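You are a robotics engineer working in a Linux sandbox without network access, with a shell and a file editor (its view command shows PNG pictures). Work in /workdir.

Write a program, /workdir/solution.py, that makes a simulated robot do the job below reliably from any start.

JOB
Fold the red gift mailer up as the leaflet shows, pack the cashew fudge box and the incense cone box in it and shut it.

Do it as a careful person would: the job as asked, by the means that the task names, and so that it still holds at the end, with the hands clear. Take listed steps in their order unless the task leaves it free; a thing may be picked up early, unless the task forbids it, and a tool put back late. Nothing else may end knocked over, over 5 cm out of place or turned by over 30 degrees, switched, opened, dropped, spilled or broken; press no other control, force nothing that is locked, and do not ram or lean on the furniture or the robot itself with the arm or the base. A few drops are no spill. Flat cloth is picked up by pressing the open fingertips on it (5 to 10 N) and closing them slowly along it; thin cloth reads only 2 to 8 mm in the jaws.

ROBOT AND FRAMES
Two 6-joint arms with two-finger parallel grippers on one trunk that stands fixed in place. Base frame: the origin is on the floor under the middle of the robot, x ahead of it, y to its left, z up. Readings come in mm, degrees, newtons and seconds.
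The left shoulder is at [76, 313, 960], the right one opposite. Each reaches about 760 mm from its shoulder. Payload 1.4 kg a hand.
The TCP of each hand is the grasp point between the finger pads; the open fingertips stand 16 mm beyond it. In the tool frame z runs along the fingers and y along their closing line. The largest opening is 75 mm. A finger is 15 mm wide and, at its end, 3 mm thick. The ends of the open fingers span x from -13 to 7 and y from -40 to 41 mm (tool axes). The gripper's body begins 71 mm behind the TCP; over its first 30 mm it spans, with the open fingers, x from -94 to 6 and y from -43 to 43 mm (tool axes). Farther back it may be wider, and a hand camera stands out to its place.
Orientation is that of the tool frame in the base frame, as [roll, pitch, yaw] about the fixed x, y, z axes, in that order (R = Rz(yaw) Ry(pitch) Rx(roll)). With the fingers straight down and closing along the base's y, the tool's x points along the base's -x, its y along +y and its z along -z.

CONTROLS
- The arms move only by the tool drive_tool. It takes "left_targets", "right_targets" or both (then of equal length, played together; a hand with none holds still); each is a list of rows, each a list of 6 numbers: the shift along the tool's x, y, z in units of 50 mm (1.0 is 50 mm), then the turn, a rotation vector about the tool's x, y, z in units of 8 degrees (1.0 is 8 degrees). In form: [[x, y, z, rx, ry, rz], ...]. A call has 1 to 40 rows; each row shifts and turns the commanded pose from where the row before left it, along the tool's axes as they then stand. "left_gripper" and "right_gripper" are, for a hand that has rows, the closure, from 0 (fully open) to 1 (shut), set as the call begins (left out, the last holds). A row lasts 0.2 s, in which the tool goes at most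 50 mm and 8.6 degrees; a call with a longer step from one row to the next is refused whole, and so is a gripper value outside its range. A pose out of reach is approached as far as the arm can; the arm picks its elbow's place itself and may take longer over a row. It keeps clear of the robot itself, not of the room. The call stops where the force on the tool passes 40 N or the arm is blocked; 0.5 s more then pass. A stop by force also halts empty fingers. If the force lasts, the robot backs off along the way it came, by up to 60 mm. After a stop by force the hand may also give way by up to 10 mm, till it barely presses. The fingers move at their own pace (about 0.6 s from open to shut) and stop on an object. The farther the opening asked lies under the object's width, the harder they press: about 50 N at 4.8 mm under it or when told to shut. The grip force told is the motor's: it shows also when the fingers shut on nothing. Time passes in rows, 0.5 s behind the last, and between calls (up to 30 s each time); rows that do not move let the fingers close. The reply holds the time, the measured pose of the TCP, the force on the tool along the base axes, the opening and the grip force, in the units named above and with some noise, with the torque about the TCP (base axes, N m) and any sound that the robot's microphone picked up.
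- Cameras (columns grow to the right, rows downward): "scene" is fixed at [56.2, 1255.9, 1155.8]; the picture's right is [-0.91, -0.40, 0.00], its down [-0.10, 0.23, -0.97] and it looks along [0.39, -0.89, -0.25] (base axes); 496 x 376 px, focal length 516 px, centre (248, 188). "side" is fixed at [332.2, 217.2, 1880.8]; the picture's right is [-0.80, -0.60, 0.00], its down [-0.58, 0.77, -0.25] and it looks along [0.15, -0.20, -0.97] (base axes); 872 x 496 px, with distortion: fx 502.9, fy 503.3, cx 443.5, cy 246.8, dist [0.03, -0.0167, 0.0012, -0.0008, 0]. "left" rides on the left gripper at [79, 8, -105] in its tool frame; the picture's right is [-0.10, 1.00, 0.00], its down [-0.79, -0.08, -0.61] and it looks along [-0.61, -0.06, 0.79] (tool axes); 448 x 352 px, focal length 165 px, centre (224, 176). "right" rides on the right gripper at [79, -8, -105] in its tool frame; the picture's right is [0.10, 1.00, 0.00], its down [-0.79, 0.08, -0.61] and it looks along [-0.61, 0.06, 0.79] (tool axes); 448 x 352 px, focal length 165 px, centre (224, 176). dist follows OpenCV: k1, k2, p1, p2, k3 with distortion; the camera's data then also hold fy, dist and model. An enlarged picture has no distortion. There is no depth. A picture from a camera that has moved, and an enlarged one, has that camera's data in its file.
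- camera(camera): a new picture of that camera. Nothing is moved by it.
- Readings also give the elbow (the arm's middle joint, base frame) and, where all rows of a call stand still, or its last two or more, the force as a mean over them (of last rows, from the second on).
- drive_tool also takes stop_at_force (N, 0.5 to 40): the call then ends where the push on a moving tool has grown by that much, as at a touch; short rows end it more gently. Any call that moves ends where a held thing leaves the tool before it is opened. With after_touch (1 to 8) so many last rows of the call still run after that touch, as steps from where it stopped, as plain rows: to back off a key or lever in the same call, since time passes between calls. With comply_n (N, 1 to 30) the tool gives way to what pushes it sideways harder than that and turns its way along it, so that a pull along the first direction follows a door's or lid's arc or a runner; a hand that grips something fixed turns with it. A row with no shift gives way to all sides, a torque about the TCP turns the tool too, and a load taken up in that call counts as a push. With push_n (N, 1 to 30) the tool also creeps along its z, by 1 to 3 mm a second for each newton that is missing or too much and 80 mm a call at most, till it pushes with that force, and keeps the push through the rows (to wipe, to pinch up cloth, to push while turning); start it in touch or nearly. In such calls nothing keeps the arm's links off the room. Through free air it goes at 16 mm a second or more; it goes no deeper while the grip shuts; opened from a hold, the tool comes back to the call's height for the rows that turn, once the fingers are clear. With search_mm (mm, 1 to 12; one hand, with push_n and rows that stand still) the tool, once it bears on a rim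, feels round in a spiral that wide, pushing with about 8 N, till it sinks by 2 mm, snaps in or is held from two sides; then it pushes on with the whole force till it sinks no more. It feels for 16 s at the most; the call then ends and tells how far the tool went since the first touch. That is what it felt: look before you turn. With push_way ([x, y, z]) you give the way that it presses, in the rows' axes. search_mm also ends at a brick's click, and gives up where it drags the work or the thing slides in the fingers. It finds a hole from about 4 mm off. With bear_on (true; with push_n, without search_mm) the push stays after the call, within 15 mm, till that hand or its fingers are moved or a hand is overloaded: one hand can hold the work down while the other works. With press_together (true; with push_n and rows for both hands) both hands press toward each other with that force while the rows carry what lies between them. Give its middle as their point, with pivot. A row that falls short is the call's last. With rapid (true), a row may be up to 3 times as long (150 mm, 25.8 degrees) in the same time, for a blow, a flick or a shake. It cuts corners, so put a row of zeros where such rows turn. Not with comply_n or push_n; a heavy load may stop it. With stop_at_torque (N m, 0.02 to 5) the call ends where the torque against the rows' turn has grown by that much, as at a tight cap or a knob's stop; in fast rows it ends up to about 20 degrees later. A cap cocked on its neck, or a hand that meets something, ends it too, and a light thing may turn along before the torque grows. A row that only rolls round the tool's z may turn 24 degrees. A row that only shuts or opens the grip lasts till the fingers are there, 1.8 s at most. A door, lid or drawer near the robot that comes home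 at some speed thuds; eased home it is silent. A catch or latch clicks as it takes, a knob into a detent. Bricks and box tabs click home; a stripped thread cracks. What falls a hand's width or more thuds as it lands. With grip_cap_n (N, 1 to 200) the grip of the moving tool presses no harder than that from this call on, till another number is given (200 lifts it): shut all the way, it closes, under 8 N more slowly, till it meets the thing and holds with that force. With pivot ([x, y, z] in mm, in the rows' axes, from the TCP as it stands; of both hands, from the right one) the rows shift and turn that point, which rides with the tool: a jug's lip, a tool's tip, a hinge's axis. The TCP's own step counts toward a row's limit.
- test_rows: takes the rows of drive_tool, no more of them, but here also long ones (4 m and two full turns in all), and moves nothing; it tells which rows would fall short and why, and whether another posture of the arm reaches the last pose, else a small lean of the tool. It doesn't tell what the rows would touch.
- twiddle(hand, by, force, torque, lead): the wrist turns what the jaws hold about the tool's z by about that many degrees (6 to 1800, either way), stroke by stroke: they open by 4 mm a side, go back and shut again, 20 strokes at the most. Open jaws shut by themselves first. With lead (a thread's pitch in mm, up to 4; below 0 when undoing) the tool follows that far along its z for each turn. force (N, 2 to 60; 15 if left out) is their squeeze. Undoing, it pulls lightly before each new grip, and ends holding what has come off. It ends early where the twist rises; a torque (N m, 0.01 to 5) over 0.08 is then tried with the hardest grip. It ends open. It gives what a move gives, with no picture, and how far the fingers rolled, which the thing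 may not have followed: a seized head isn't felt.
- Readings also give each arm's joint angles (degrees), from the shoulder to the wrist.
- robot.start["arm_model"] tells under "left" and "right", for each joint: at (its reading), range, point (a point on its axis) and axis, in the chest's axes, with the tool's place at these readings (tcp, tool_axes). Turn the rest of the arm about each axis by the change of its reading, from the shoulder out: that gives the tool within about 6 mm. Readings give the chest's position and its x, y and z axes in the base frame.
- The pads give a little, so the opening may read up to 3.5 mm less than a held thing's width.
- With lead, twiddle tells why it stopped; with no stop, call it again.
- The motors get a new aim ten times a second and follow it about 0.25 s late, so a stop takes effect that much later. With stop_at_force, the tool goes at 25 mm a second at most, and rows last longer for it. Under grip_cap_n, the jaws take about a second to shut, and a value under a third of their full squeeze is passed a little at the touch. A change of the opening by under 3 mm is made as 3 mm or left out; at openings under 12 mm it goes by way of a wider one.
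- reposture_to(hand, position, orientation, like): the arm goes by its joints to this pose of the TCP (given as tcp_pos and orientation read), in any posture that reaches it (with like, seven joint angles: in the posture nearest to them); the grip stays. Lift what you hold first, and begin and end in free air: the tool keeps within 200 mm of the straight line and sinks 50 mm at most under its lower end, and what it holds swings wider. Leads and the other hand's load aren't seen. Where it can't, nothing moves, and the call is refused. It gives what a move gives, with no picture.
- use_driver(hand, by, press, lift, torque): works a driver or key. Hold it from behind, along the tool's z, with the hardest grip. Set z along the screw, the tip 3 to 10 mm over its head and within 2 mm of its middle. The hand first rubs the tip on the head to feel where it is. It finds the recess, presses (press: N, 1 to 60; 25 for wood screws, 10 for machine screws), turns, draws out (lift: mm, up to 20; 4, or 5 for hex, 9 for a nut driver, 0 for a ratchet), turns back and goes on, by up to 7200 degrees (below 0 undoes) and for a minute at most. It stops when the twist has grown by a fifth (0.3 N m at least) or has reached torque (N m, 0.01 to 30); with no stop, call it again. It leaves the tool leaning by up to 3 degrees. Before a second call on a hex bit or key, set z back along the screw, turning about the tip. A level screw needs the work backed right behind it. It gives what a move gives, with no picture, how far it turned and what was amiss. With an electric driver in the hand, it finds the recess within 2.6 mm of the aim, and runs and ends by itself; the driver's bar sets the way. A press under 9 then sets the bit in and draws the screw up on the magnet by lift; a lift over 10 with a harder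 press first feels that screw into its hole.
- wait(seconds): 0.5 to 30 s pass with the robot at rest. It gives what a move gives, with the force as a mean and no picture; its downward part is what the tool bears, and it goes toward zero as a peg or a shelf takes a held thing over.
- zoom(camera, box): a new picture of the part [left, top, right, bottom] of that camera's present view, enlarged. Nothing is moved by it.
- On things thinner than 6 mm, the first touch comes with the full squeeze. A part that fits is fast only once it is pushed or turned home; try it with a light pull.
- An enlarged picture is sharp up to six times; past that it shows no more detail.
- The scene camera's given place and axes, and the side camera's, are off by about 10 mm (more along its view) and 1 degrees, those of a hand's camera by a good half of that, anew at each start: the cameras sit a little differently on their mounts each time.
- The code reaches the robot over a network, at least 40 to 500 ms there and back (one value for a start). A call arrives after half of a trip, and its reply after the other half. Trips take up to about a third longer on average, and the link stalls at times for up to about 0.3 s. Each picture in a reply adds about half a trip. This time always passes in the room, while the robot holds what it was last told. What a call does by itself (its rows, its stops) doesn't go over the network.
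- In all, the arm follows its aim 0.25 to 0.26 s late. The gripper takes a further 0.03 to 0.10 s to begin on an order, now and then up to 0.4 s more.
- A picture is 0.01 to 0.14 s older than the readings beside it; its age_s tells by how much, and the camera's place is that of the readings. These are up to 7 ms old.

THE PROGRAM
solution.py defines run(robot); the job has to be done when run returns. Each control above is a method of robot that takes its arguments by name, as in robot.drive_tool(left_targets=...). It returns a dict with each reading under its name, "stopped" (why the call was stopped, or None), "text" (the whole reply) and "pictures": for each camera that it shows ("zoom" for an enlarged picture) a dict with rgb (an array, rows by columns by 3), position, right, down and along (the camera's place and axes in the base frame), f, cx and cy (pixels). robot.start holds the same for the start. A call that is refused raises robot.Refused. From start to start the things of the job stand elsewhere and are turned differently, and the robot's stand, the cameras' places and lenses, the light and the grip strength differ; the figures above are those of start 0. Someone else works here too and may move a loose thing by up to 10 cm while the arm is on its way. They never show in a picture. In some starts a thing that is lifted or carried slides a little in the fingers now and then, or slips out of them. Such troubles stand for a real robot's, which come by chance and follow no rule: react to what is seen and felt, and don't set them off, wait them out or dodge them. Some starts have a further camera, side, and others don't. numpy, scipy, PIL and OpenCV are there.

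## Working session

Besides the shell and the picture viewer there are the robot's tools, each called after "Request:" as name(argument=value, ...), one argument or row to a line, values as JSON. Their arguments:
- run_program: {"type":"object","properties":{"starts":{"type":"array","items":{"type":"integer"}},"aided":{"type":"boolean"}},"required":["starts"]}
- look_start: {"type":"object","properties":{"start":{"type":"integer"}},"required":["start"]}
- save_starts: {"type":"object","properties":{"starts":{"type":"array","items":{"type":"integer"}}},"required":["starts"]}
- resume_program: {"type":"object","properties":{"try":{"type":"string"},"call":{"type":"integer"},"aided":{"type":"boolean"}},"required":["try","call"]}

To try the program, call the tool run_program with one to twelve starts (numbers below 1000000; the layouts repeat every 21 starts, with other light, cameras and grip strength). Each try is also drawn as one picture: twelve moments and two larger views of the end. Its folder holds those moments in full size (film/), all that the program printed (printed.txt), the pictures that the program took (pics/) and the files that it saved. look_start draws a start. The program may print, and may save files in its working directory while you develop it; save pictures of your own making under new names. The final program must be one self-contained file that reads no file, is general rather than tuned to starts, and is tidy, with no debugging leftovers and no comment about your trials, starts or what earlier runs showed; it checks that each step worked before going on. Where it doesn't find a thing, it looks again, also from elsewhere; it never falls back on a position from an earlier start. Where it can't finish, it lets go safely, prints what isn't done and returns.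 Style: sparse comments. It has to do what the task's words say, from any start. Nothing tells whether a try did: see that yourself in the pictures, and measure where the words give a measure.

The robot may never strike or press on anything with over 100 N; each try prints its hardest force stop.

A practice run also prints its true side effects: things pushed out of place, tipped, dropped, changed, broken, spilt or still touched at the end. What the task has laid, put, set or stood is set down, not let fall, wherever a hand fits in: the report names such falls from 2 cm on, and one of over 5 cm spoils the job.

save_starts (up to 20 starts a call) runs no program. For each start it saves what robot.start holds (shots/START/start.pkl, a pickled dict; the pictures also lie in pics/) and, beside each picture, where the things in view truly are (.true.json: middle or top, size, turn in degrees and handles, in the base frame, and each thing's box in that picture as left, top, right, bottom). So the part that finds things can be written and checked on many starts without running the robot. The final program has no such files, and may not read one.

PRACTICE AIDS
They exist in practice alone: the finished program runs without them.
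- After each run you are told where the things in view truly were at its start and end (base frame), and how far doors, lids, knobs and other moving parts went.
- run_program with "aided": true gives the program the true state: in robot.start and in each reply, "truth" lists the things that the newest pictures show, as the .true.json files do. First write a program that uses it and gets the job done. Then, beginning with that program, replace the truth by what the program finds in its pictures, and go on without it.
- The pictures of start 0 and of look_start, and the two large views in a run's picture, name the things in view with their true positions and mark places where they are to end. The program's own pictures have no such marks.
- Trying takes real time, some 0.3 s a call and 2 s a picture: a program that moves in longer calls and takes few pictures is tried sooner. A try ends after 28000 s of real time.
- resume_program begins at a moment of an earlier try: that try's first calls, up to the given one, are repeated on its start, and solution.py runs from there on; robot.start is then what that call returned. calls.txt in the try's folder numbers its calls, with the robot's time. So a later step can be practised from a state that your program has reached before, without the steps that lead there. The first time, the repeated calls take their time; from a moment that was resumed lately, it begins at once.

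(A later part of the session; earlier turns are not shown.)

```bash
cd /workdir && cat src/a_core.py src/b_arm.py src/c_shape.py
```

```text
import contextlib
import copy
from functools import partial

import cv2
import numpy as np
from scipy.ndimage import distance_transform_edt
from scipy.optimize import least_squares
from scipy.sparse.csgraph import dijkstra
from scipy.spatial import cKDTree
from scipy.spatial.transform import Rotation

HANDS = ("left", "right")
EX, EY, EZ = np.eye(3)


class Failed(Exception):
    pass


# ---------------------------------------------------------------- geometry

def vec(*a):
    return np.array(a if len(a) > 1 else a[0], float)


def norm(v):
    return np.linalg.norm(v, axis=-1)


def unit(v):
    v = vec(v)
    return v / np.maximum(norm(v), 1e-9)[..., None]


def sind(a):
    return np.sin(np.radians(a))


def cosd(a):
    return np.cos(np.radians(a))


def atand(y, x):
    return np.degrees(np.arctan2(y, x))


def wrap(a):
    return (a + 180) % 360 - 180


def rot(v):
    return Rotation.from_rotvec(np.radians(v)).as_matrix()


def rotvec(R):
    return np.degrees(Rotation.from_matrix(R).as_rotvec())


def about(axis, a):
    """Turn by a (degrees, may be an array) about coordinate axis 0, 1 or 2."""
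    a = np.asarray(a, float)
    i, j = (axis + 1) % 3, (axis + 2) % 3
    R = np.zeros(a.shape + (3, 3))
    R[..., axis, axis] = 1
    R[..., i, i] = R[..., j, j] = cosd(a)
    R[..., j, i] = sind(a)
    R[..., i, j] = -R[..., j, i]
    return R


def pose(R=np.eye(3), p=(0, 0, 0)):
    p = vec(p)
    T = np.zeros(np.broadcast_shapes(R.shape[:-2], p.shape[:-1]) + (4, 4))
    T[..., :3, :3], T[..., :3, 3], T[..., 3, 3] = R, p, 1
    return T


def shift(*p):
    return pose(p=vec(*p))


def nudge(x):
    return pose(rot(x[3:6]), x[:3])


def flat_pose(x, y, yaw, z=0.0):
    return pose(about(2, yaw), (x, y, z))


def yaw_of(T):
    return atand(T[1, 0], T[0, 0])


def inv(T):
    R = np.swapaxes(T[..., :3, :3], -1, -2)
    return pose(R, -(R @ T[..., :3, 3:])[..., 0])


def carry(T, P):
    return vec(P) @ T[:3, :3].T + T[:3, 3]


def blend(S, T, f):
    R = S[:3, :3] @ rot(f * rotvec(S[:3, :3].T @ T[:3, :3]))
    return pose(R, S[:3, 3] + f * (T[:3, 3] - S[:3, 3]))


def facing(z, x):
    """Tool axes with the fingers along z and their straight edge toward x."""
    z = unit(z)
    x = unit(vec(x) - z * (z @ vec(x)))
    return np.c_[x, np.cross(z, x), z]



def lean(x, y, edge):
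    """Tool axes: fingers down, their ends tilted toward x and y, their straight edge facing a bearing."""
    return rot((y, -x, 0)) @ about(2, edge) @ facing(-EZ, EX)


def apart(S, T):
    """How far the corners of a thing of the mailer's size lie apart between two places."""
    return norm(S[:3, 3] - T[:3, 3]) + 2 * norm(rotvec(S[:3, :3].T @ T[:3, :3]))


def climb(score, x, steps):
    """Pattern search for the highest score."""
    best = score(x)
    for step in steps:
        for _ in range(8):
            tries = x + step * np.r_[np.eye(len(x)), -np.eye(len(x))]
            scores = [score(t) for t in tries]
            if max(scores) <= best:
                break
            x, best = tries[np.argmax(scores)], max(scores)
    return x, best

# -------------------------------------------------------------------- arms

JOINTS = [0, 1, 3, 4, 5, 6]
LOWEST = vec(-140, -60, 24, -85, 6, -114)
HIGHEST = vec(165, 112, 168, 85, 174, 114)
STIFFNESS = vec(1.4, 1.4, 1.4, 0.175, 0.175, 0.175)  # N m per degree
FLANGE = vec([[0, 0, 1], [0, 1, 0], [-1, 0, 0]])
WRIST = vec(-44, 0, -166.3)
TIP = vec(0, 0, 16)

# Error model of an arm: base pose, joint zeros, play, sag and camera mount.
ERROR_MEAN = np.r_[np.zeros(12), 0, .1, .05, .15, .12, .2, 0, .02, .02, .35, .35, 0, np.zeros(6)]
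ERROR_SPREAD = np.r_[8, 8, 8, 1, 1.2, 1, .7, 1.2, 1.2, 2.5, 2.5, 2.5,
                     .15, .01, .01, .1, .1, .2, .001, .03, .03, .2, .2, .001, 7, 7, 9, .6, .6, .6]


class Arm:
    def __init__(self, name, model, chest):
        self.name = name
        self.side = 1 if name == "left" else -1
        self.root = vec(*model["point"][0][:2], model["point"][1][2]) + chest
        self.error = ERROR_MEAN.copy()
        self.mount = np.eye(4)
        self.q = self.goal = self.sent = None
        self.way = np.zeros(6)
        self.bias = np.zeros(6)
        self.force = np.zeros(3)
        self.point = TIP
        self.opening = self.width = 75.0
        self.load = np.zeros((0, 4))
        self.adrift = True

    def chain(self, q):
        """Tool pose, joint points and joint axes of the ideal arm."""
        q = np.moveaxis(vec(q), -1, 0)
        R1 = about(2, -self.side * q[0])
        R2, R3, R4 = (R1 @ about(1, a) for a in (q[1], q[1] + q[2] - 90, q[1] + q[2] + q[3] - 90))
        R5 = R4 @ about(2, self.side * (q[4] - 90))
        R = R5 @ about(0, -self.side * q[5]) @ FLANGE
        shoulder = self.root + 20 * R1[..., 0]
        elbow = shoulder + 264 * R2[..., 2]
        cuff = elbow + R3 @ vec(245, 0, 60)
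        wrist = cuff + 74 * R4[..., 0]
        points = np.stack([self.root + 0 * elbow, shoulder, elbow, cuff, wrist, wrist], -2)
        axes = np.stack([-self.side * R1[..., 2], R1[..., 1], R1[..., 1], R1[..., 1],
                         self.side * R4[..., 2], -self.side * R5[..., 0]], -2)
        return pose(R, wrist - R @ WRIST), points, axes

    def solve(self, T):
        """Joint angles of the ideal arm; the elbow reads under its limit where T is too far."""
        R = T[..., :3, :3]
        w = T[..., :3, 3] + R @ WRIST - self.root
        turn = atand(w[..., 1], w[..., 0])
        L = about(2, -turn) @ R @ FLANGE.T
        pitch = atand(-L[..., 2, 0], L[..., 0, 0])
        swing = np.degrees(np.arcsin(np.clip(L[..., 1, 0], -1, 1)))
        roll = atand(-L[..., 1, 2], L[..., 1, 1])
        r = np.hypot(w[..., 0], w[..., 1]) - 20 - 74 * cosd(pitch)
        z = w[..., 2] + 74 * sind(pitch)
        fore = np.hypot(245, 60)
        c = (r * r + z * z - 264 ** 2 - fore ** 2) / (2 * 264 * fore)
        bend = np.degrees(np.arccos(np.clip(c, -1, 1)))
        q2 = atand(r, z) - atand(fore * sind(bend), 264 + fore * cosd(bend))
        q3 = bend + atand(60, 245)
        return np.stack([-self.side * turn, q2, q3 - 100 * np.maximum(c - 1, 0), pitch + 90 - q2 - q3,
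                         90 + self.side * swing, -self.side * roll], -1)

    def weight(self, q):
        """Torque of gravity on each joint."""
        T, P, X = self.chain(q)
        P = np.moveaxis(P, -2, 0)
        hand = T[..., :3, 3] + T[..., :3, :3] @ vec(-42, 0, -92)
        links = [(0, P[0]), (1.24, (P[1] + P[2]) / 2), (.85, (P[2] + P[3]) / 2),
                 (.46, (P[3] + 3 * P[4]) / 4), (.35, P[4]), (.55, hand)]
        arms = np.stack([sum(m * (c - P[i]) for m, c in links[i:]) for i in range(6)], -2)
        return 9.81e-3 * (X[..., 1] * arms[..., 0] - X[..., 0] * arms[..., 1])

    def slack(self, q, way, error):
        load = self.weight(q)
        play = np.tanh(load / 0.02)
        play[..., 0] = way
        return error[6:12] + error[12:18] * play + error[18:24] * load

    def footing(self, error):
        return shift(self.root) @ nudge(error[:6]) @ shift(-self.root)

    def model(self, q, way, error):
        return self.footing(error) @ self.chain(q + self.slack(q, way, error))[0]

    def tool(self, q=None):
        """Where the tool truly is at the motor angles q."""
        return self.model(self.q if q is None else q, 0, self.error)

    def angles(self, T):
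        q = self.solve(inv(self.footing(self.error)) @ T)
        return q - self.slack(q - self.error[6:12], 0, self.error)

    def eye(self, q=None):
        return self.tool(q) @ self.mount @ nudge(self.error[24:])

    def at(self, point=None):
        return carry(self.tool(), self.point if point is None else point)

    def lever(self, q, point):
        """Motion of a tool point (m) per radian of each joint."""
        T, P, X = self.chain(q)
        return np.cross(X, carry(T, point) - P) / 1000

    def friction(self, q):
        return vec(.37, .45 + .115 * abs(self.weight(q)[1]), 1, .9, .8, .7)

    def command(self, q, force):
        """Motor aims that hold q against friction while the tool pushes with force."""
        aim = q + self.way * self.friction(q) - vec(0, .25, 0, .1, 0, 0) + self.bias
        aim += self.lever(q, self.point) @ force / STIFFNESS
        return np.clip(aim, LOWEST - 2.5, HIGHEST + 2.5)

    def push(self):
        """Force that the tool exerts, from how far the three big joints trail their aims."""
        lag = (self.sent - self.q - self.way * self.friction(self.q) + vec(0, .25, 0, .1, 0, 0)) * STIFFNESS
        trust = 1 / (STIFFNESS * self.friction(self.q))
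        return np.linalg.lstsq(self.lever(self.q, self.point) * trust[:, None], lag * trust, rcond=None)[0]


def room_in_joints(q):
    return np.minimum(q - LOWEST, HIGHEST - q).min(-1)


class Body:
    """Moves both arms along true poses, making up for their friction and softness."""

    def __init__(self, robot):
        self.robot = robot
        start = robot.start
        self.arms = {h: Arm(h, start["arm_model"][h], np.round(start["chest position"])) for h in HANDS}
        self.left, self.right = self.arms.values()
        self.heard = ""
        self.read(start)
        for h, arm in self.arms.items():
            arm.goal = arm.sent = arm.q
            picture = start["pictures"][h]
            arm.mount = inv(arm.chain(arm.q)[0]) @ pose(facing(picture["along"], picture["right"]), picture["position"])

    def other(self, arm):
        return self.right if arm is self.left else self.left

    def read(self, reply):
        for h, arm in self.arms.items():
            R = Rotation.from_euler("xyz", reply[h + "_orientation"], degrees=True).as_matrix()
            arm.q = arm.solve(pose(R, reply[h + "_tcp_pos"]))
            arm.width = reply[h + "_gripper_width"]
        self.reply = reply

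    def reposture(self, arm, q):
        T = arm.chain(q)[0]
        angles = Rotation.from_matrix(T[:3, :3]).as_euler("xyz", degrees=True)
        self.read(self.robot.reposture_to(hand=arm.name, position=T[:3, 3].tolist(), orientation=angles.tolist(),
                                          like=np.insert(q, 2, 0).tolist()))
        arm.way = np.clip((q - arm.q) / arm.friction(q), -1, 1)
        arm.sent, arm.goal, arm.adrift = q, arm.q, False

    def drive(self, plans, rest=0, fade=3, **options):
        """plans: for each arm a list of (motor angles, force), one for each row."""
        count = max(1, max(len(p) for p in plans.values()) + rest)
        aims = {}
        for arm, plan in plans.items():
            aims[arm] = [arm.sent]
            for i in range(count):
                q, arm.force = plan[min(i, len(plan) - 1)] if plan else (arm.goal, arm.force)
                arm.way = np.clip(arm.way + (q - arm.goal) / 0.12, -1, 1)
                arm.bias *= np.exp(-np.abs(q - arm.goal) / fade)
                arm.goal = q
                aims[arm].append(arm.command(q, arm.force))
        rows = {arm: [] for arm in plans}
        for i in range(count):
            for parts in range(1, 40):
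                steps = {}
                for arm in plans:
                    T = arm.chain(np.linspace(aims[arm][i], aims[arm][i + 1], parts + 1))[0]
                    D = inv(T[:-1]) @ T[1:]
                    steps[arm] = np.c_[D[:, :3, 3] / 50, rotvec(D[:, :3, :3]) / 8]
                if all(norm(s.reshape(-1, 3)).max() < 0.99 for s in steps.values()):
                    break
            for arm in plans:
                rows[arm] += steps[arm].tolist()
        for arm in plans:
            arm.sent = aims[arm][-1]
        for i in range(0, len(rows[arm]), 40):
            call = dict(options)
            for arm in plans:
                call[arm.name + "_targets"] = rows[arm][i:i + 40]
                call[arm.name + "_gripper"] = float(np.clip(1 - arm.opening / 75, 0, 1))
            self.read(self.robot.drive_tool(**call))
            self.heard += self.reply["text"]
            reason = self.reply["stopped"] or "out of reach" * ("out of reach" in self.reply["text"])
            if reason:
                left = {}
                for arm in self.arms.values():
                    arm.sent, arm.adrift, plan = arm.q, True, plans.get(arm, [])
                    left[arm] = plan[np.argmin([norm(q - arm.q) for q, _ in plan] + [np.inf]):]
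                if "left the tool" in reason and not any(len(arm.load) for arm in left):
                    return self.drive(left, rest, fade, **options)
                for arm in left:
                    arm.goal, arm.way, arm.force = arm.q, np.zeros(6), np.zeros(3)
                raise Failed("an arm " + reason)

    def track(self, arm, way, step=12.0, turn=6.0):
        """Rows through poses of the arm's working point; each is T or (T, force)."""
        S, F = arm.tool(arm.goal) @ shift(arm.point), arm.force
        poses, forces = [], []
        for item in way:
            T, G = item if isinstance(item, tuple) else (item, np.zeros(3))
            n = int(np.ceil(max(norm(T[:3, 3] - S[:3, 3]) / step, norm(rotvec(S[:3, :3].T @ T[:3, :3])) / turn,
                                norm(G - F) / 2.5, 1)))
            for f in np.arange(1, n + 1) / n:
                poses.append(blend(S, T, f) @ shift(-arm.point))
                forces.append(F + f * (G - F))
            S, F = T, G
        q = arm.angles(np.array(poses))
        if room_in_joints(q).min() < -3:
            raise Failed(f"a move is beyond the {arm.name} arm's reach")
        return list(zip(q, forces))

    def move(self, arm, *way, step=12.0, turn=6.0, rest=0):
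        self.drive({arm: self.track(arm, way, step, turn)}, rest)

    def follow(self, arm, *way, most=3.0, step=8.0):
        """Move from stop to stop, adding up to the force most for what the arm has trailed."""
        for stop in way:
            self.drive({arm: self.track(arm, [stop], step)}, fade=25)
            limit = most * norm(arm.lever(arm.q, arm.point)) / STIFFNESS + 0.3
            arm.bias = np.clip(arm.bias + 0.6 * (arm.goal - arm.q), -limit, limit)

    def swing(self, arm, *stops):
        """Move by the joints through the stops, slowing down toward the last."""
        stops = vec([arm.goal, *stops])
        way = np.r_[0, np.abs(np.diff(stops, axis=0)).max(1).cumsum()]
        left = np.r_[0, 0.6, 2, 4.3, 7.4, np.arange(11.4, way[-1], 5)]
        rows = np.transpose([np.interp(way[-1] - left[left <= way[-1]][::-1], way, q) for q in stops.T])
        self.drive({arm: [(q, np.zeros(3)) for q in rows]})

    def settle(self, arm, within=1.2, tries=4):
        for _ in range(tries):
            if norm(arm.at() - carry(arm.tool(arm.goal), arm.point)) < within:
                return
            miss = arm.goal - arm.q
            off = np.abs(miss) * norm(arm.lever(arm.q, arm.point)) * 17.5 > within / 2
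            back = off & (miss * arm.way < 0.9 * np.abs(miss))
            arm.bias = np.where(back, 0, arm.bias + 0.8 * np.clip(miss, -1, 1) * off)
            arm.way = np.where(off, np.sign(miss), arm.way)
            self.drive({arm: []})

    def grip(self, arm, opening, rest=3, **options):
        arm.opening = opening
        self.drive({arm: []}, rest, **options)



# ------------------------------------------------------------------ shapes

CARD = 3.0
SIDES = {"L": -1, "R": 1}
WALLS = {"F": -1, "B": 1}


def cut_blank():
    """Panels as (parent, hinge point, hinge axis, outline); x runs along the box and y toward the lid."""
    def mirrored(half):
        return half + [(-x, y) for x, y in half[::-1]]

    ear = [(100.5, 65.3), (154, 65.3), (157.8, 69), (157.8, 106.3), (133, 120.3), (100.5, 122.3)]
    wing = [(92.8, 127.6), (100.2, 128.3), (109.5, 131.9), (118.5, 138.7), (128.5, 149.3), (138.6, 164.1),
            (146.3, 177.8), (146.3, 218.3), (92.8, 237.3)]
    cuts = {
        "base": (None, (0, 0), (1, 0), mirrored([(103.2, -61.5), (103.2, 61.5)])),
        "F": ("base", (0, -61.5), (-1, 0),
              mirrored([(3, -114.5), (8, -118), (10.5, -124.5), (100.5, -124.5), (100.5, -61.5)])),
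        "B": ("base", (0, 61.5), (1, 0), mirrored([(100.5, 61.5), (100.5, 124.6)])),
        "lid": ("B", (0, 124.6), (1, 0), mirrored([(92.8, 124.6), (92.8, 244.1)])),
        "tuck": ("lid", (0, 244.1), (1, 0),
                 mirrored([(87.8, 244.1), (87.8, 279), (86.2, 287.4), (81.4, 294.4), (74.4, 299.2), (66, 300.8)]))}
    for n, s in SIDES.items():
        for name, parent, hinge, outline in (
                ("earF", "F", 99.9, vec(ear) * (1, -1)), ("earB", "B", 99.9, ear), ("wing", "lid", 92, wing),
                ("outer", "base", 103.2, [(103.2, -62), (166.3, -63), (166.3, 63), (103.2, 62)]),
                ("top", "outer" + n, 166.3, [(166.3, -59), (173.2, -58.7), (173.2, 58.7), (166.3, 59)]),
                ("inner", "top" + n, 173.2, [(173.2, -58.7), (234.8, -56), (234.8, 56), (173.2, 58.7)])):
            cuts[name + n] = (parent, (s * hinge, 0), (0, -s), vec(outline) * (s, 1))
    panels = {}
    for name, (parent, hinge, axis, outline) in cuts.items():
        outline = vec(outline)
        outline = outline[::int(np.sign(cv2.contourArea(np.float32(outline), True)))]
        panels[name] = (parent, vec(*hinge, 0), vec(*axis, 0), np.c_[outline, np.zeros(len(outline))])
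    return panels


PANELS = cut_blank()
CREASES = list(PANELS)[1:]


def panel_poses(folds, place=np.eye(4)):
    poses = {None: place @ shift(0, 0, CARD / 2)}
    for name, (parent, hinge, axis, _) in PANELS.items():
        R = about(int(axis[1] != 0), axis.sum() * folds.get(name, 0))
        poses[name] = poses[parent] @ pose(R, hinge - R @ hinge)
    return poses


def block(xs, ys, zs):
    return vec([(x, y, z) for x in xs for y in ys for z in zs])


def rod(a, b, radius):
    R = facing(b - a, (.3, .5, .8))
    ring = radius * about(2, np.arange(0, 360, 45))[:, :, 0] @ R.T
    return np.r_[a + ring, b + ring]


def hand_parts(opening):
    """Corners of the convex parts of a hand, in the tool's frame."""
    cuts = [(16, -7, 3), (-6, -25, 5.5), (-27, -50, 13), (-46, -96, 22), (-65, -96, 23)]
    parts = [np.concatenate([block((x, 7), (s * opening / 2, s * (opening / 2 + y)), [z]) for z, x, y in pair])
             for s in (-1, 1) for pair in zip(cuts, cuts[1:])]
    return parts + [block((-95, 7), (-43, 43), (-60, -82)), block((-93, -70), (-15, 15), (-82, -104)),
                    block((-15, 70), (-12, 12), (-124, -110)), block((68, 102), (-20, 20), (-133, -96))]


def arm_parts(arm, q, opening):
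    T = arm.tool(q)
    ideal, P, X = arm.chain(q)
    wrist = carry(T, WRIST)
    swivel = T[:3, :3] @ ideal[:3, :3].T @ X[4] * arm.side
    return [carry(T, part) for part in hand_parts(opening)] + [
        rod(carry(T, (-44, 0, -82)), carry(T, (-44, 0, -195)), 31), rod(wrist + 30 * swivel, wrist + 98 * swivel, 35),
        rod(wrist + 45 * swivel, P[3], 28), rod(P[3] - 36 * X[3], P[3] + 36 * X[3], 35),
        rod(P[3], P[2] + 60 * np.cross(unit(P[3] - P[2]), X[2]), 32), rod(P[2], P[1], 42)]
```

```bash
cd /workdir && cat src/c_space.py src/f_job.py src/e_table.py
```

```text
# -------------------------------------------------------------- free space

def panel_dots(outline, cell=5):
    (x0, y0, _), (x1, y1, _) = outline.min(0), outline.max(0)
    inside = [(x, y, 0) for x in np.arange(x0, x1, cell) for y in np.arange(y0, y1, cell)
              if cv2.pointPolygonTest(np.float32(outline[:, :2]), (x, y), False) > 0]
    rim = [np.linspace(a, b, int(norm(b - a) / cell) + 2)[1:] for a, b in zip(outline, np.roll(outline, -1, 0))]
    return np.concatenate([inside] + rim)


PANEL_DOTS = {name: panel_dots(panel[3]) for name, panel in PANELS.items()}
BEAM = vec([(-80, -405, 700), (157, 405, 895)])


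def hand_balls(opening):
    """Balls (x, y, z, radius) that cover a hand, in the tool's frame."""
    fingers = [(13, -8, 3, 3.5), (4, -17, 4.5, 5), (-7, -26, 6, 6), (-19, -41, 10, 7.5), (-33, -64, 16, 10),
               (-51, -96, 22, 13)]
    balls = [(x, s * (opening + thick) / 2, z, r) for z, back, thick, r in fingers for s in (-1, 1)
             for x in np.linspace(back + r, 8 - r, int((7 - back) / r / 1.5) + 1)]
    balls += [(x, y, -71, 14) for x in np.linspace(-83, -5, 5) for y in (-31, 0, 31)]
    balls += [(x, 0, -117, 13) for x in (0, 18, 36, 54)] + [(-44, 0, z, 33) for z in (-110, -140, -170)]
    return vec(balls + [(85, 0, -115, 27), (-80, 0, -93, 17)])


def arm_balls(arm, q):
    """Centres and radii of balls that cover an arm, for one posture or many."""
    T, P, X = arm.chain(q + arm.slack(q, 0, arm.error))
    P, X = np.moveaxis(P, -2, 0), np.moveaxis(X, -2, 0)
    hand = np.r_[hand_balls(arm.width if len(arm.load) else arm.opening), arm.load]
    swivel = arm.side * X[4]
    rods = [(P[4] + 45 * swivel, P[4] + 72 * swivel, 38, 2), (P[4] + 45 * swivel, P[3], 28, 3),
            (P[3] - 14 * X[3], P[3] + 14 * X[3], 39, 2), (P[2], (P[1] + P[2]) / 2, 45, 4),
            (P[3], P[2] + 60 * np.cross(unit(P[3] - P[2]), X[2]), 34, 8)]
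    links = np.concatenate([np.linspace(a, b, n, axis=-2) for a, b, _, n in rods], -2)
    centres = np.concatenate([hand[:, :3] @ np.swapaxes(T[..., :3, :3], -1, -2) + T[..., None, :3, 3], links], -2)
    return carry(arm.footing(arm.error), centres), np.r_[hand[:, 3], [r for _, _, r, n in rods for _ in range(n)]]


class Space:
    """How far an arm stays from the trunk, the table, given dots and the other arm in given postures."""

    CELL = 8
    FAR = 675

    def __init__(self, arm, table, dots, other=None, postures=()):
        self.arm, self.table = arm, table
        self.corner = vec(-40, -640, table - 16)
        cells = np.float32(self.corner) + self.CELL * np.moveaxis(np.indices((100, 180, 70), np.float32), 0, -1)
        free = np.ones(cells.shape[:3], bool)
        free[self.index(np.r_[dots, [self.corner]], free)] = False
        for q in postures:
            for centre, radius in zip(*arm_balls(other, q)):
                near = tuple(slice(max(i - 7, 0), i + 8) for i in self.index(centre, free))
                free[near] &= norm(cells[near] - centre) > radius + 14
        self.field = distance_transform_edt(free, self.CELL)

    def index(self, P, grid):
        cell = np.clip(np.rint((P - self.corner) / self.CELL), 0, vec(grid.shape) - 1)
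        return tuple(np.moveaxis(cell.astype(int), -1, 0))

    def distance(self, P):
        trunk = norm(P - np.clip(P, *BEAM)) - 8
        return np.minimum(self.field[self.index(P, self.field)], np.minimum(trunk, self.FAR - P[..., 0]))

    def clearance(self, q):
        P, radius = arm_balls(self.arm, q)
        return (np.minimum(self.distance(P), P[..., 2] - self.table - 22) - radius).min(-1)

    def route(self, start, end, margin=24):
        """A short way through the joints' space, low where the hand is laden, as a list of stops."""
        rng = np.random.default_rng(0)
        size, parts = vec(8, 7, 6, 4, 3, 1.5), sind(np.linspace(4, 86, 19)[:, None]) ** 2
        ends = self.clearance(vec(start, end)) - 4
        best, via = np.inf, np.linspace(start, end, 4)[1:3]
        for spread in (0, 50, 120, 200, 120, 60, 200, 100, 40, 25):
            jump = rng.normal(size=(80, 1, 6)) + 0.6 * rng.normal(size=(80, 2, 6))
            vias = np.clip(via + spread * jump[:80 if spread else 1] / size, LOWEST + 2, HIGHEST - 2)
            stops = np.concatenate([0 * vias[:, :1] + start, vias, 0 * vias[:, :1] + end], 1)
            q = (stops[:, :-1, None] + parts * np.diff(stops, axis=1)[:, :, None]).reshape(len(stops), -1, 6)
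            need = np.minimum(ends[0] + 0.1 * norm((q - start) * size), ends[1] + 0.1 * norm((q - end) * size))
            lack = np.maximum(np.minimum(need, margin) - self.clearance(q), 0)
            cost = norm(np.diff(stops, axis=1) * size).sum(1) + 60 * lack.max(1) + 10 * lack.sum(1)
            if len(self.arm.load):
                cost += 4 * self.arm.chain(q)[0][..., 2, 3].max(1)
            k = cost.argmin()
            if cost[k] < best:
                best, via, worst = cost[k], vias[k], lack[k].max()
            if worst == 0 and spread < 100:
                break
        if worst > 0.7 * margin:
            raise Failed(f"no free way for the {self.arm.name} arm")
        return [*via, end]


def crowding(arm, T, card, table, others):
    """How much room the arm lacks with its working point at the poses T; only the fingertips may touch."""
    q = arm.angles(T @ shift(-arm.point))
    P, radius = arm_balls(arm, q)
    wish = radius + np.interp(radius, (3.5, 5, 6, 10, 14), (-9, -1, 2.5, 8, 13))
    lacks = [wish + CARD / 2 - card.query(P, distance_upper_bound=62)[0], 1.3 * (wish + table - P[..., 2] + 4 * (radius > 7)),
             0.7 * (radius + 24 - norm(P - np.clip(P, *BEAM))),
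             1.3 * (vec(10, 10, 20, 12, 10, 10) - np.minimum(q - LOWEST, HIGHEST - q))]
    lacks += [0.6 * (radius + size + 30 - tree.query(P, distance_upper_bound=125)[0]) for size, tree in others]
    return sum(np.maximum(lack.max(-1), 0) ** 2 for lack in lacks)


def ease(arm, poses, mailers, other, postures, freedom=30):
    """Turn the hand away from the wished poses, smoothly and as little as gives it room."""
    rng = np.random.default_rng(0)
    cards = [cKDTree(mailer.dots()) for mailer in mailers]
    P, radius = arm_balls(other, vec(postures))
    others = [(size, cKDTree(P[:, (radius > low) & (radius <= high)].reshape(-1, 3)))
              for low, size, high in ((0, 7, 10), (10, 14, 20), (20, 31, 33), (33, 38, 99))]
    wished = vec(poses)[:, None]
    turns = np.zeros((len(poses), 3))
    for spread in freedom * vec(1, 0.45, 0.2):
        tries = turns[:, None] + unit(rng.normal(size=(160, 3))) * np.linspace(0, 1, 160)[:, None] ** 0.45 * spread
        choices = wished @ pose(rot(tries.reshape(-1, 3)).reshape(len(poses), -1, 3, 3))
        total, before = np.zeros(1), []
        for i, card in enumerate(cards):
            steps = total + (norm(tries[i, :, None] - tries[i - 1]) / 6) ** 2 * (i > 0)
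            before.append(steps.argmin(1))
            total = (steps.min(1) + (norm(tries[i]) / 10) ** 2
                     + crowding(arm, choices[i], card, mailers[i].place[2, 3], others))
        picks = [total.argmin()]
        for links in before[:0:-1]:
            picks.insert(0, links[picks[0]])
        turns = tries[range(len(picks)), picks]
    return choices[range(len(picks)), picks]


# -------------------------------------------------- work on the mailer, in its frame

def at(p, R, force=(0, 0, 0)):
    return pose(R, p), vec(force)


class Flap:
    """A fingertip's poses and forces in polar coordinates about a crease."""

    def __init__(self, arm, folds, name, along):
        parent, hinge, axis, _ = PANELS[name]
        self.arm = arm
        self.frame = panel_poses(folds)[parent] @ pose(facing(EZ, axis), hinge + along * np.abs(axis))
        self.axes = self.frame[:3, :3]

    def polar(self, angle, radius, R, inward=0, across=0, up=0):
        _, out, round_ = (self.axes @ about(0, angle)).T
        return at(self.frame[:3, 3] + radius * out + up * EZ, R, across * round_ - inward * out)

    def arc(self, angle, radius, hand, inward=0, across=0, up=0):
        """hand: tilt toward the crease, dip of one corner of the fingertip, turn."""
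        tilt, dip, turn = (*hand, 0, 0)[:3]
        R = about(2, -turn * self.arm.side) @ lean(0, -tilt, 90 + 90 * self.arm.side) @ about(1, dip)
        return self.polar(angle, radius, self.axes @ R, inward, across, up)


class Bench:
    """Looking at the mailer, reaching it and holding it."""

    def __init__(self, robot):
        self.body = Body(robot)
        self.left, self.right = self.body.left, self.body.right
        self.mailer = self.table = self.holder = None
        self.cameras = []

    def views(self):
        return ([take_view(self.body, arm) for arm in self.body.arms.values()]
                + [camera.view(self.mailer.dots()) for camera in self.cameras])

    def overviews(self):
        return [camera.view(block((220, 850), (-480, 600), [self.table.z])) for camera in self.cameras]

    def look(self, *unsure):
        """Find the mailer anew, and the angles of the folds named."""
        mailer, share = fit_mailer(self.views(), self.mailer, unsure)
        if share < 0.5:
            raise Failed("the mailer does not look as expected")
        self.mailer = mailer

    def world(self, stop):
        T, force = stop if isinstance(stop, tuple) else (stop, np.zeros(3))
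        return self.mailer.place @ T, self.mailer.place[:3, :3] @ force

    def where(self, arm, q=None):
        return inv(self.mailer.place) @ arm.tool(q) @ shift(arm.point)

    def read(self, flap):
        _, y, z = carry(inv(flap.frame), self.where(flap.arm)[:3, 3])
        return atand(z, y), np.hypot(y, z)

    def move(self, arm, *way, **pace):
        self.body.move(arm, *map(self.world, way), **pace)

    def follow(self, arm, *way, **pace):
        self.body.follow(arm, *map(self.world, way), **pace)

    def go(self, arm, q):
        if np.abs(q - arm.goal).max() > 0.5 or abs(arm.width - arm.opening) > 5:
            other = self.body.other(arm)
            space = Space(arm, self.table.z, self.mailer.dots(), other, [other.goal])
            self.body.swing(arm, *space.route(arm.goal, q))

    def park(self, arm, turn=0):
        arm.opening, q = 75, PARK + (turn, 0, 0, 0, 0, 0)
        self.go(arm, q)
        if arm.adrift:
            self.body.reposture(arm, q)

    def travel(self, arm, stop):
        """Bring the arm's working point to a pose through free air."""
        end = arm.angles(self.world(stop)[0] @ shift(-arm.point))
        if room_in_joints(end) < -3:
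            raise Failed(f"a place is beyond the {arm.name} arm's reach")
        self.go(arm, end)

    def approach(self, *stops):
        """Travel to the mailer, and after it if it has been moved meanwhile."""
        for _ in range(3):
            before = self.mailer.place
            for arm, stop in stops:
                self.travel(arm, stop)
            self.look()
            if apart(before, self.mailer.place) < 14:
                return
            if apart(before, self.mailer.place) > 50:
                break
        raise Failed("the mailer has been moved")

    def press_on(self, arm, spot, R, force):
        self.move(arm, at((*spot, 12), R), at((*spot, 4), R, (0, 0, -5)), at((*spot, 4), R, force))

    def lift_off(self, arm, *way, up=90):
        T = self.where(arm)
        self.move(arm, (T, arm.force * (0, 0, 0.7)), T, *(way or [shift(0, 0, up) @ T]))

    def pinch(self, arm, T, opening, back):
        arm.opening, arm.point = opening, TIP
        self.approach((arm, T @ shift(0, 0, -back)))
        self.move(arm, T, step=8)
        self.body.grip(arm, 0, 4, grip_cap_n=200)
        if not 1 < arm.width < 6:
            raise Failed("the card is not in the jaws")

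    def let_go(self, arm, opening=40, back=55):
        self.body.grip(arm, opening)
        self.move(arm, self.where(arm, arm.goal) @ shift(0, 0, -back))

    def clamp(self, arm, bear=15):
        """Hold the mailer down by its front wall."""
        if self.holder is not arm:
            self.unclamp()
            self.park(self.body.other(arm))
            self.pinch(arm, CLAMPS[arm.name], 40, 50)
            self.holder = arm
        if abs(arm.force[2] + bear) > 1:
            self.move(arm, (self.where(arm, arm.goal), -bear * EZ))

    def unclamp(self):
        if self.holder:
            self.clamp(self.holder, 0)
            arm, self.holder = self.holder, None
            self.let_go(arm)

    def tow(self, arm, wish, margin=18):
        """Slide the mailer by its front wall to a free place near the wished one."""
        goal = self.table.spot(self.mailer, wish, margin)
        for _ in range(2):
            if apart(self.mailer.place, goal) < 20:
                return
            self.clamp(arm, 0)
            self.park(self.body.other(arm))
            start, hold = self.mailer.place, self.where(arm, arm.goal)
            ways = [[pose(blend(start, goal, f)[:3, :3], blend(start, goal, f + lead * f * (1 - f))[:3, 3])
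                     for f in np.linspace(0, 1, 9)] for lead in (0, 1.2, -1.2)]
            way = min(ways, key=lambda way: sum(self.table.lack(Mailer(T, self.mailer.folds)) for T in way))
            self.body.move(arm, *(way @ hold), step=10, turn=5)
            self.mailer.place = goal
            self.look()
            if norm((self.where(arm) - hold)[:3, 3]) > 12 or arm.width < 1:
                self.unclamp()

    def back_off(self):
        """Let go of everything and take both hands away."""
        for arm in sorted(self.body.arms.values(), key=lambda arm: (arm is self.holder, norm(arm.force))):
            with contextlib.suppress(Failed):
                if norm((arm.goal - PARK)[1:]) > 8:
                    T = self.where(arm)
                    self.move(arm, T)
                    arm.load = arm.load[:0]
                    self.body.grip(arm, min(75, arm.width + 14))
                    self.move(arm, T @ shift(0, 0, -30))
                    self.move(arm, shift(0, 0, 20) @ T @ shift(0, 0, -60))
            with contextlib.suppress(Failed):
                self.park(arm)
        self.holder = None


CLAMPS = {"left": pose(lean(15, 0, 180), (-55, -61.5, 40)), "right": pose(lean(-28, 0, 0), (45, -61.5, 40))}


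# --------------------------------------------------------------- the table

GOODS = {"cashew fudge box": (115, 52, 18), "incense cone box": (100, 40, 17)}


def likeness(rgb, name):
    """Positive on a box's own colour, negative on wood, brass and red card, nothing on glare."""
    r, g, b = np.moveaxis(rgb / (rgb.sum(-1, keepdims=True) + 30), -1, 0)
    green, purple = (g > r + 0.06) & (g > 1.12 * b), (b > g + 0.08) & (r > g + 0.02)
    own, other = (green, purple) if "fudge" in name else (purple, green)
    return np.float32(np.where(own, 1, -0.6 * (other | (r > b + 0.1) | (b > r + 0.1))))


def box_fit(views, evidence, corners):
    """How much more the inside of a box's outline looks like it than the outside."""
    scores = [np.zeros(8)]
    for view, image in zip(views, evidence):
        hull = cv2.convexHull(np.float32(view.project(corners)))[:, 0]
        side = np.roll(hull, -1, 0) - hull
        length = norm(side)
        s = np.linspace(0, length.sum(), 48, endpoint=False)
        k = np.searchsorted(length.cumsum(), s, "right")
        x = hull[k] + unit(side[k]) * (s - length.cumsum()[k] + length[k])[:, None]
        across = unit(side[k])[:, None, ::-1] * (1, -1) * (vec(1, 2, 4, 7) * max(length.sum() / 330, 0.4))[:, None]
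        step = sample(image, x[:, None] - across) - sample(image, x[:, None] + across)
        scores.append(step.mean(1)[view.sees(x)] / 1.6)
    return np.concatenate(scores).mean()


def find_box(views, name, table):
    """The place of a box's underside and its size as it lies, or None."""
    evidence = [likeness(view.rgb, name) * (view.hidden == 0) for view in views]
    length, width, height = GOODS[name]
    grid = table_grid(table + 18, 4)[:, 40:190]
    plan = sum(sample(image, view.project(grid)) for view, image in zip(views, evidence))
    rough = (-np.inf,)
    for yaw in range(0, 180, 12):
        shape = np.zeros((33, 33), np.float32)
        cv2.fillPoly(shape, [np.int32(8 * cv2.boxPoints(((16, 16), (length / 4, width / 4), yaw)))], 1, shift=3)
        score = cv2.filter2D(np.float32(np.maximum(plan, -0.3)), -1, shape / shape.sum())
        rough = max(rough, (score.max(), *grid.reshape(-1, 3)[score.argmax(), :2], yaw))
    best, found = 0.3, None
    for size in (vec(length, width, height), vec(length, height, width)):
        corners = block((-.5, .5), (-.5, .5), (0, 1)) * size
        x, score = climb(lambda x: box_fit(views, evidence, carry(flat_pose(*x, table + 3), corners)),
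                         vec(rough[1:]), (6, 3, 1.5, 0.7))
        if score > best:
            best, found = score + 0.05, (flat_pose(*x, table + 3), size)
    return found


def spot_box(views, name, table):
    return next(filter(None, (find_box([view], name, table) for view in views)), None)


class Table:
    """Where the table's near edge runs and what stands on it."""

    CELL = 5

    def __init__(self, views, blank):
        self.z = blank.place[2, 3]
        grid = table_grid(self.z, self.CELL)
        x, y = grid[..., 0], grid[..., 1]
        under = np.zeros(x.shape, np.uint8)
        under[self.index(blank.dots())] = 1
        under = cv2.dilate(under, np.ones((5, 5), np.uint8)) > 0
        looks, wood, cold = np.zeros((3,) + x.shape)
        for view in views:
            xy = view.project(grid)
            rgb, seen = sample(view.rgb, xy), view.sees(xy) & ~under
            warmth = rgb @ (1, 0, -1) / (rgb.sum(-1) + 10)
            middle = seen & (np.abs(x - 510) < 170) & (np.abs(y - 100) < 500)
            if middle.sum() > 500:
                looks += seen
                wood += seen & (warmth > 0.5 * np.median(warmth[middle])) & (redness(rgb) < 0.12)
                cold += seen & (warmth < -0.08)
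        band = np.abs(y[:, 0] - 200) < 350
        gain = (looks - 2 * wood)[band, :420 // self.CELL].sum(0).cumsum()
        self.edge = max(240, self.CELL * (gain.argmax() + 0.5))
        taken = ((wood <= 0.25 * looks) & (x > Space.FAR) & ~under) | ((cold > 0.7 * looks) & (x > self.edge + 40))
        self.taken = cv2.morphologyEx(np.uint8(taken), cv2.MORPH_OPEN, np.ones((3, 3), np.uint8))
        self.field = distance_transform_edt(1 - self.taken, self.CELL)

    def index(self, P):
        cell = np.rint((np.clip(P[..., :2], (0, -700), (995, 895)) + (0, 700)) / self.CELL).astype(int)
        return cell[..., 1], cell[..., 0]

    def mark_tray(self, a, b):
        """The tray lies round the two boxes at a and b."""
        tray = ((a + b)[:2] / 2 + (0, 700)) / self.CELL, vec(200, 170) / self.CELL, atand(*(b - a)[1::-1])
        taken = cv2.fillPoly(self.taken.copy(), [np.int32(8 * cv2.boxPoints(tray))], 1, shift=3)
        self.field = distance_transform_edt(1 - taken, self.CELL)

    def room(self, P):
        return self.field[self.index(P)].min(-1)

    def lack(self, mailer, margin=18, steps=0):
        """How far the mailer, shifted by steps, comes too near to other things or to the edge."""
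        rim = on_panels(mailer.poses(), RIM_PANEL, RIM)
        feet = carry(mailer.place, block((-75, 75), (-61.5, 61.5), [0])) + steps
        return (np.maximum(margin - self.room(rim[rim[:, 2] < self.z + 32] + steps), 0)
                + np.maximum(self.edge + 10 - feet[..., 0].min(-1), 0))

    def spot(self, mailer, wish, margin=18):
        """The free place nearest to the wished one."""
        place = flat_pose(*wish, self.z)
        steps = block(range(-30, 90, 3), range(-60, 120, 3), [0])
        lack = self.lack(Mailer(place, mailer.folds), margin, steps[:, None])
        return shift(steps[(norm(steps) + 8 * lack).argmin()]) @ place


# Where open fingertips may press to slide the flat blank: place, bearing, least way (mm) per degree of turn.
PADS = [(-135, 0, 0, 2), (135, 0, 0, 2), (-204, 0, 0, 1.8), (204, 0, 0, 1.8),
        (0, -88, 90, 4.3), (0, 93, 90, 4.3), (0, 272, 90, 3.2)]


def plan_slide(arm, table, mailer, goal):
    """The first leg of a way for the flat blank: the places it passes and where the hand presses on it."""
    def places(x):
        return pose(about(2, x[..., 2]), x * (1, 1, 0) + table.z * EZ)

    def spread(T, P):
        return vec(P) @ np.swapaxes(T[..., :3, :3], -1, -2) + T[..., None, :3, 3]

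    def room(T):
        rim = spread(T, RIM[::7])
        return np.min([table.room(rim), rim[..., 0].min(-1) - 100,
                       spread(T, [(0, 65, 0)])[..., 0, 0] - table.edge - 50], 0)

    start, spots = mailer.place, vec(PADS[:4] if mailer.folds["F"] > 5 else PADS)
    end = vec(*goal[:2, 3], yaw_of(goal))
    begin = vec(*start[:2, 3], end[2] + wrap(yaw_of(start) - end[2]))
    turns = sorted((begin[2], end[2]))
    nodes = np.random.default_rng(0).uniform((330, 110, turns[0] - 5), (540, 400, turns[1] + 5), (600, 3))
    nodes = np.r_[[begin, end], nodes[room(places(nodes)) > 22][:36]]
    legs = places(np.linspace(nodes[:, None] + 0 * nodes, nodes, 11, axis=2))
    free = room(legs)
    tight = np.maximum(np.minimum(22, np.minimum(free[..., :1] + np.arange(-4, 40, 4), free[..., -1:] - 4)) - free, 0)
    pads = vec([pose(lean(0, 0, edge + half), (u, v, CARD)) for u, v, edge, _ in spots for half in (0, 180)])
    hands = legs[:, :, None, ::2] @ pads[:, None]
    steps = norm(np.diff(hands[..., :3, 3], axis=-2))
    hands = np.concatenate([hands, shift(0, 0, 50) @ hands[..., ::5, :, :]], -3)
    need = np.abs(nodes[:, None, 2] - nodes[:, 2])[..., None] / 5 * np.repeat(spots[:, 3], 2)
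    fit = ((room_in_joints(arm.angles(hands @ shift(-TIP))) > 10) & (hands[..., 0, 3] > table.edge + 45)
           & (spread(hands, block((-96, 102), (-30, 30), [0]))[..., 0].min(-1) > BEAM[1, 0] + 25)).all(-1)
    costs = np.where(fit, 200 + steps.sum(-1) + 150 * (need / (steps.min(-1) + 0.5)) ** 3, np.inf)
    total, before = dijkstra((costs.min(-1) + 6 * tight.max(-1) ** 2).T, indices=1, return_predecessors=True)
    if total[0] > 3500:
        raise Failed("no free way for the blank")
    return legs[0, before[0]], pads[costs[0, before[0]].argmin()]
```

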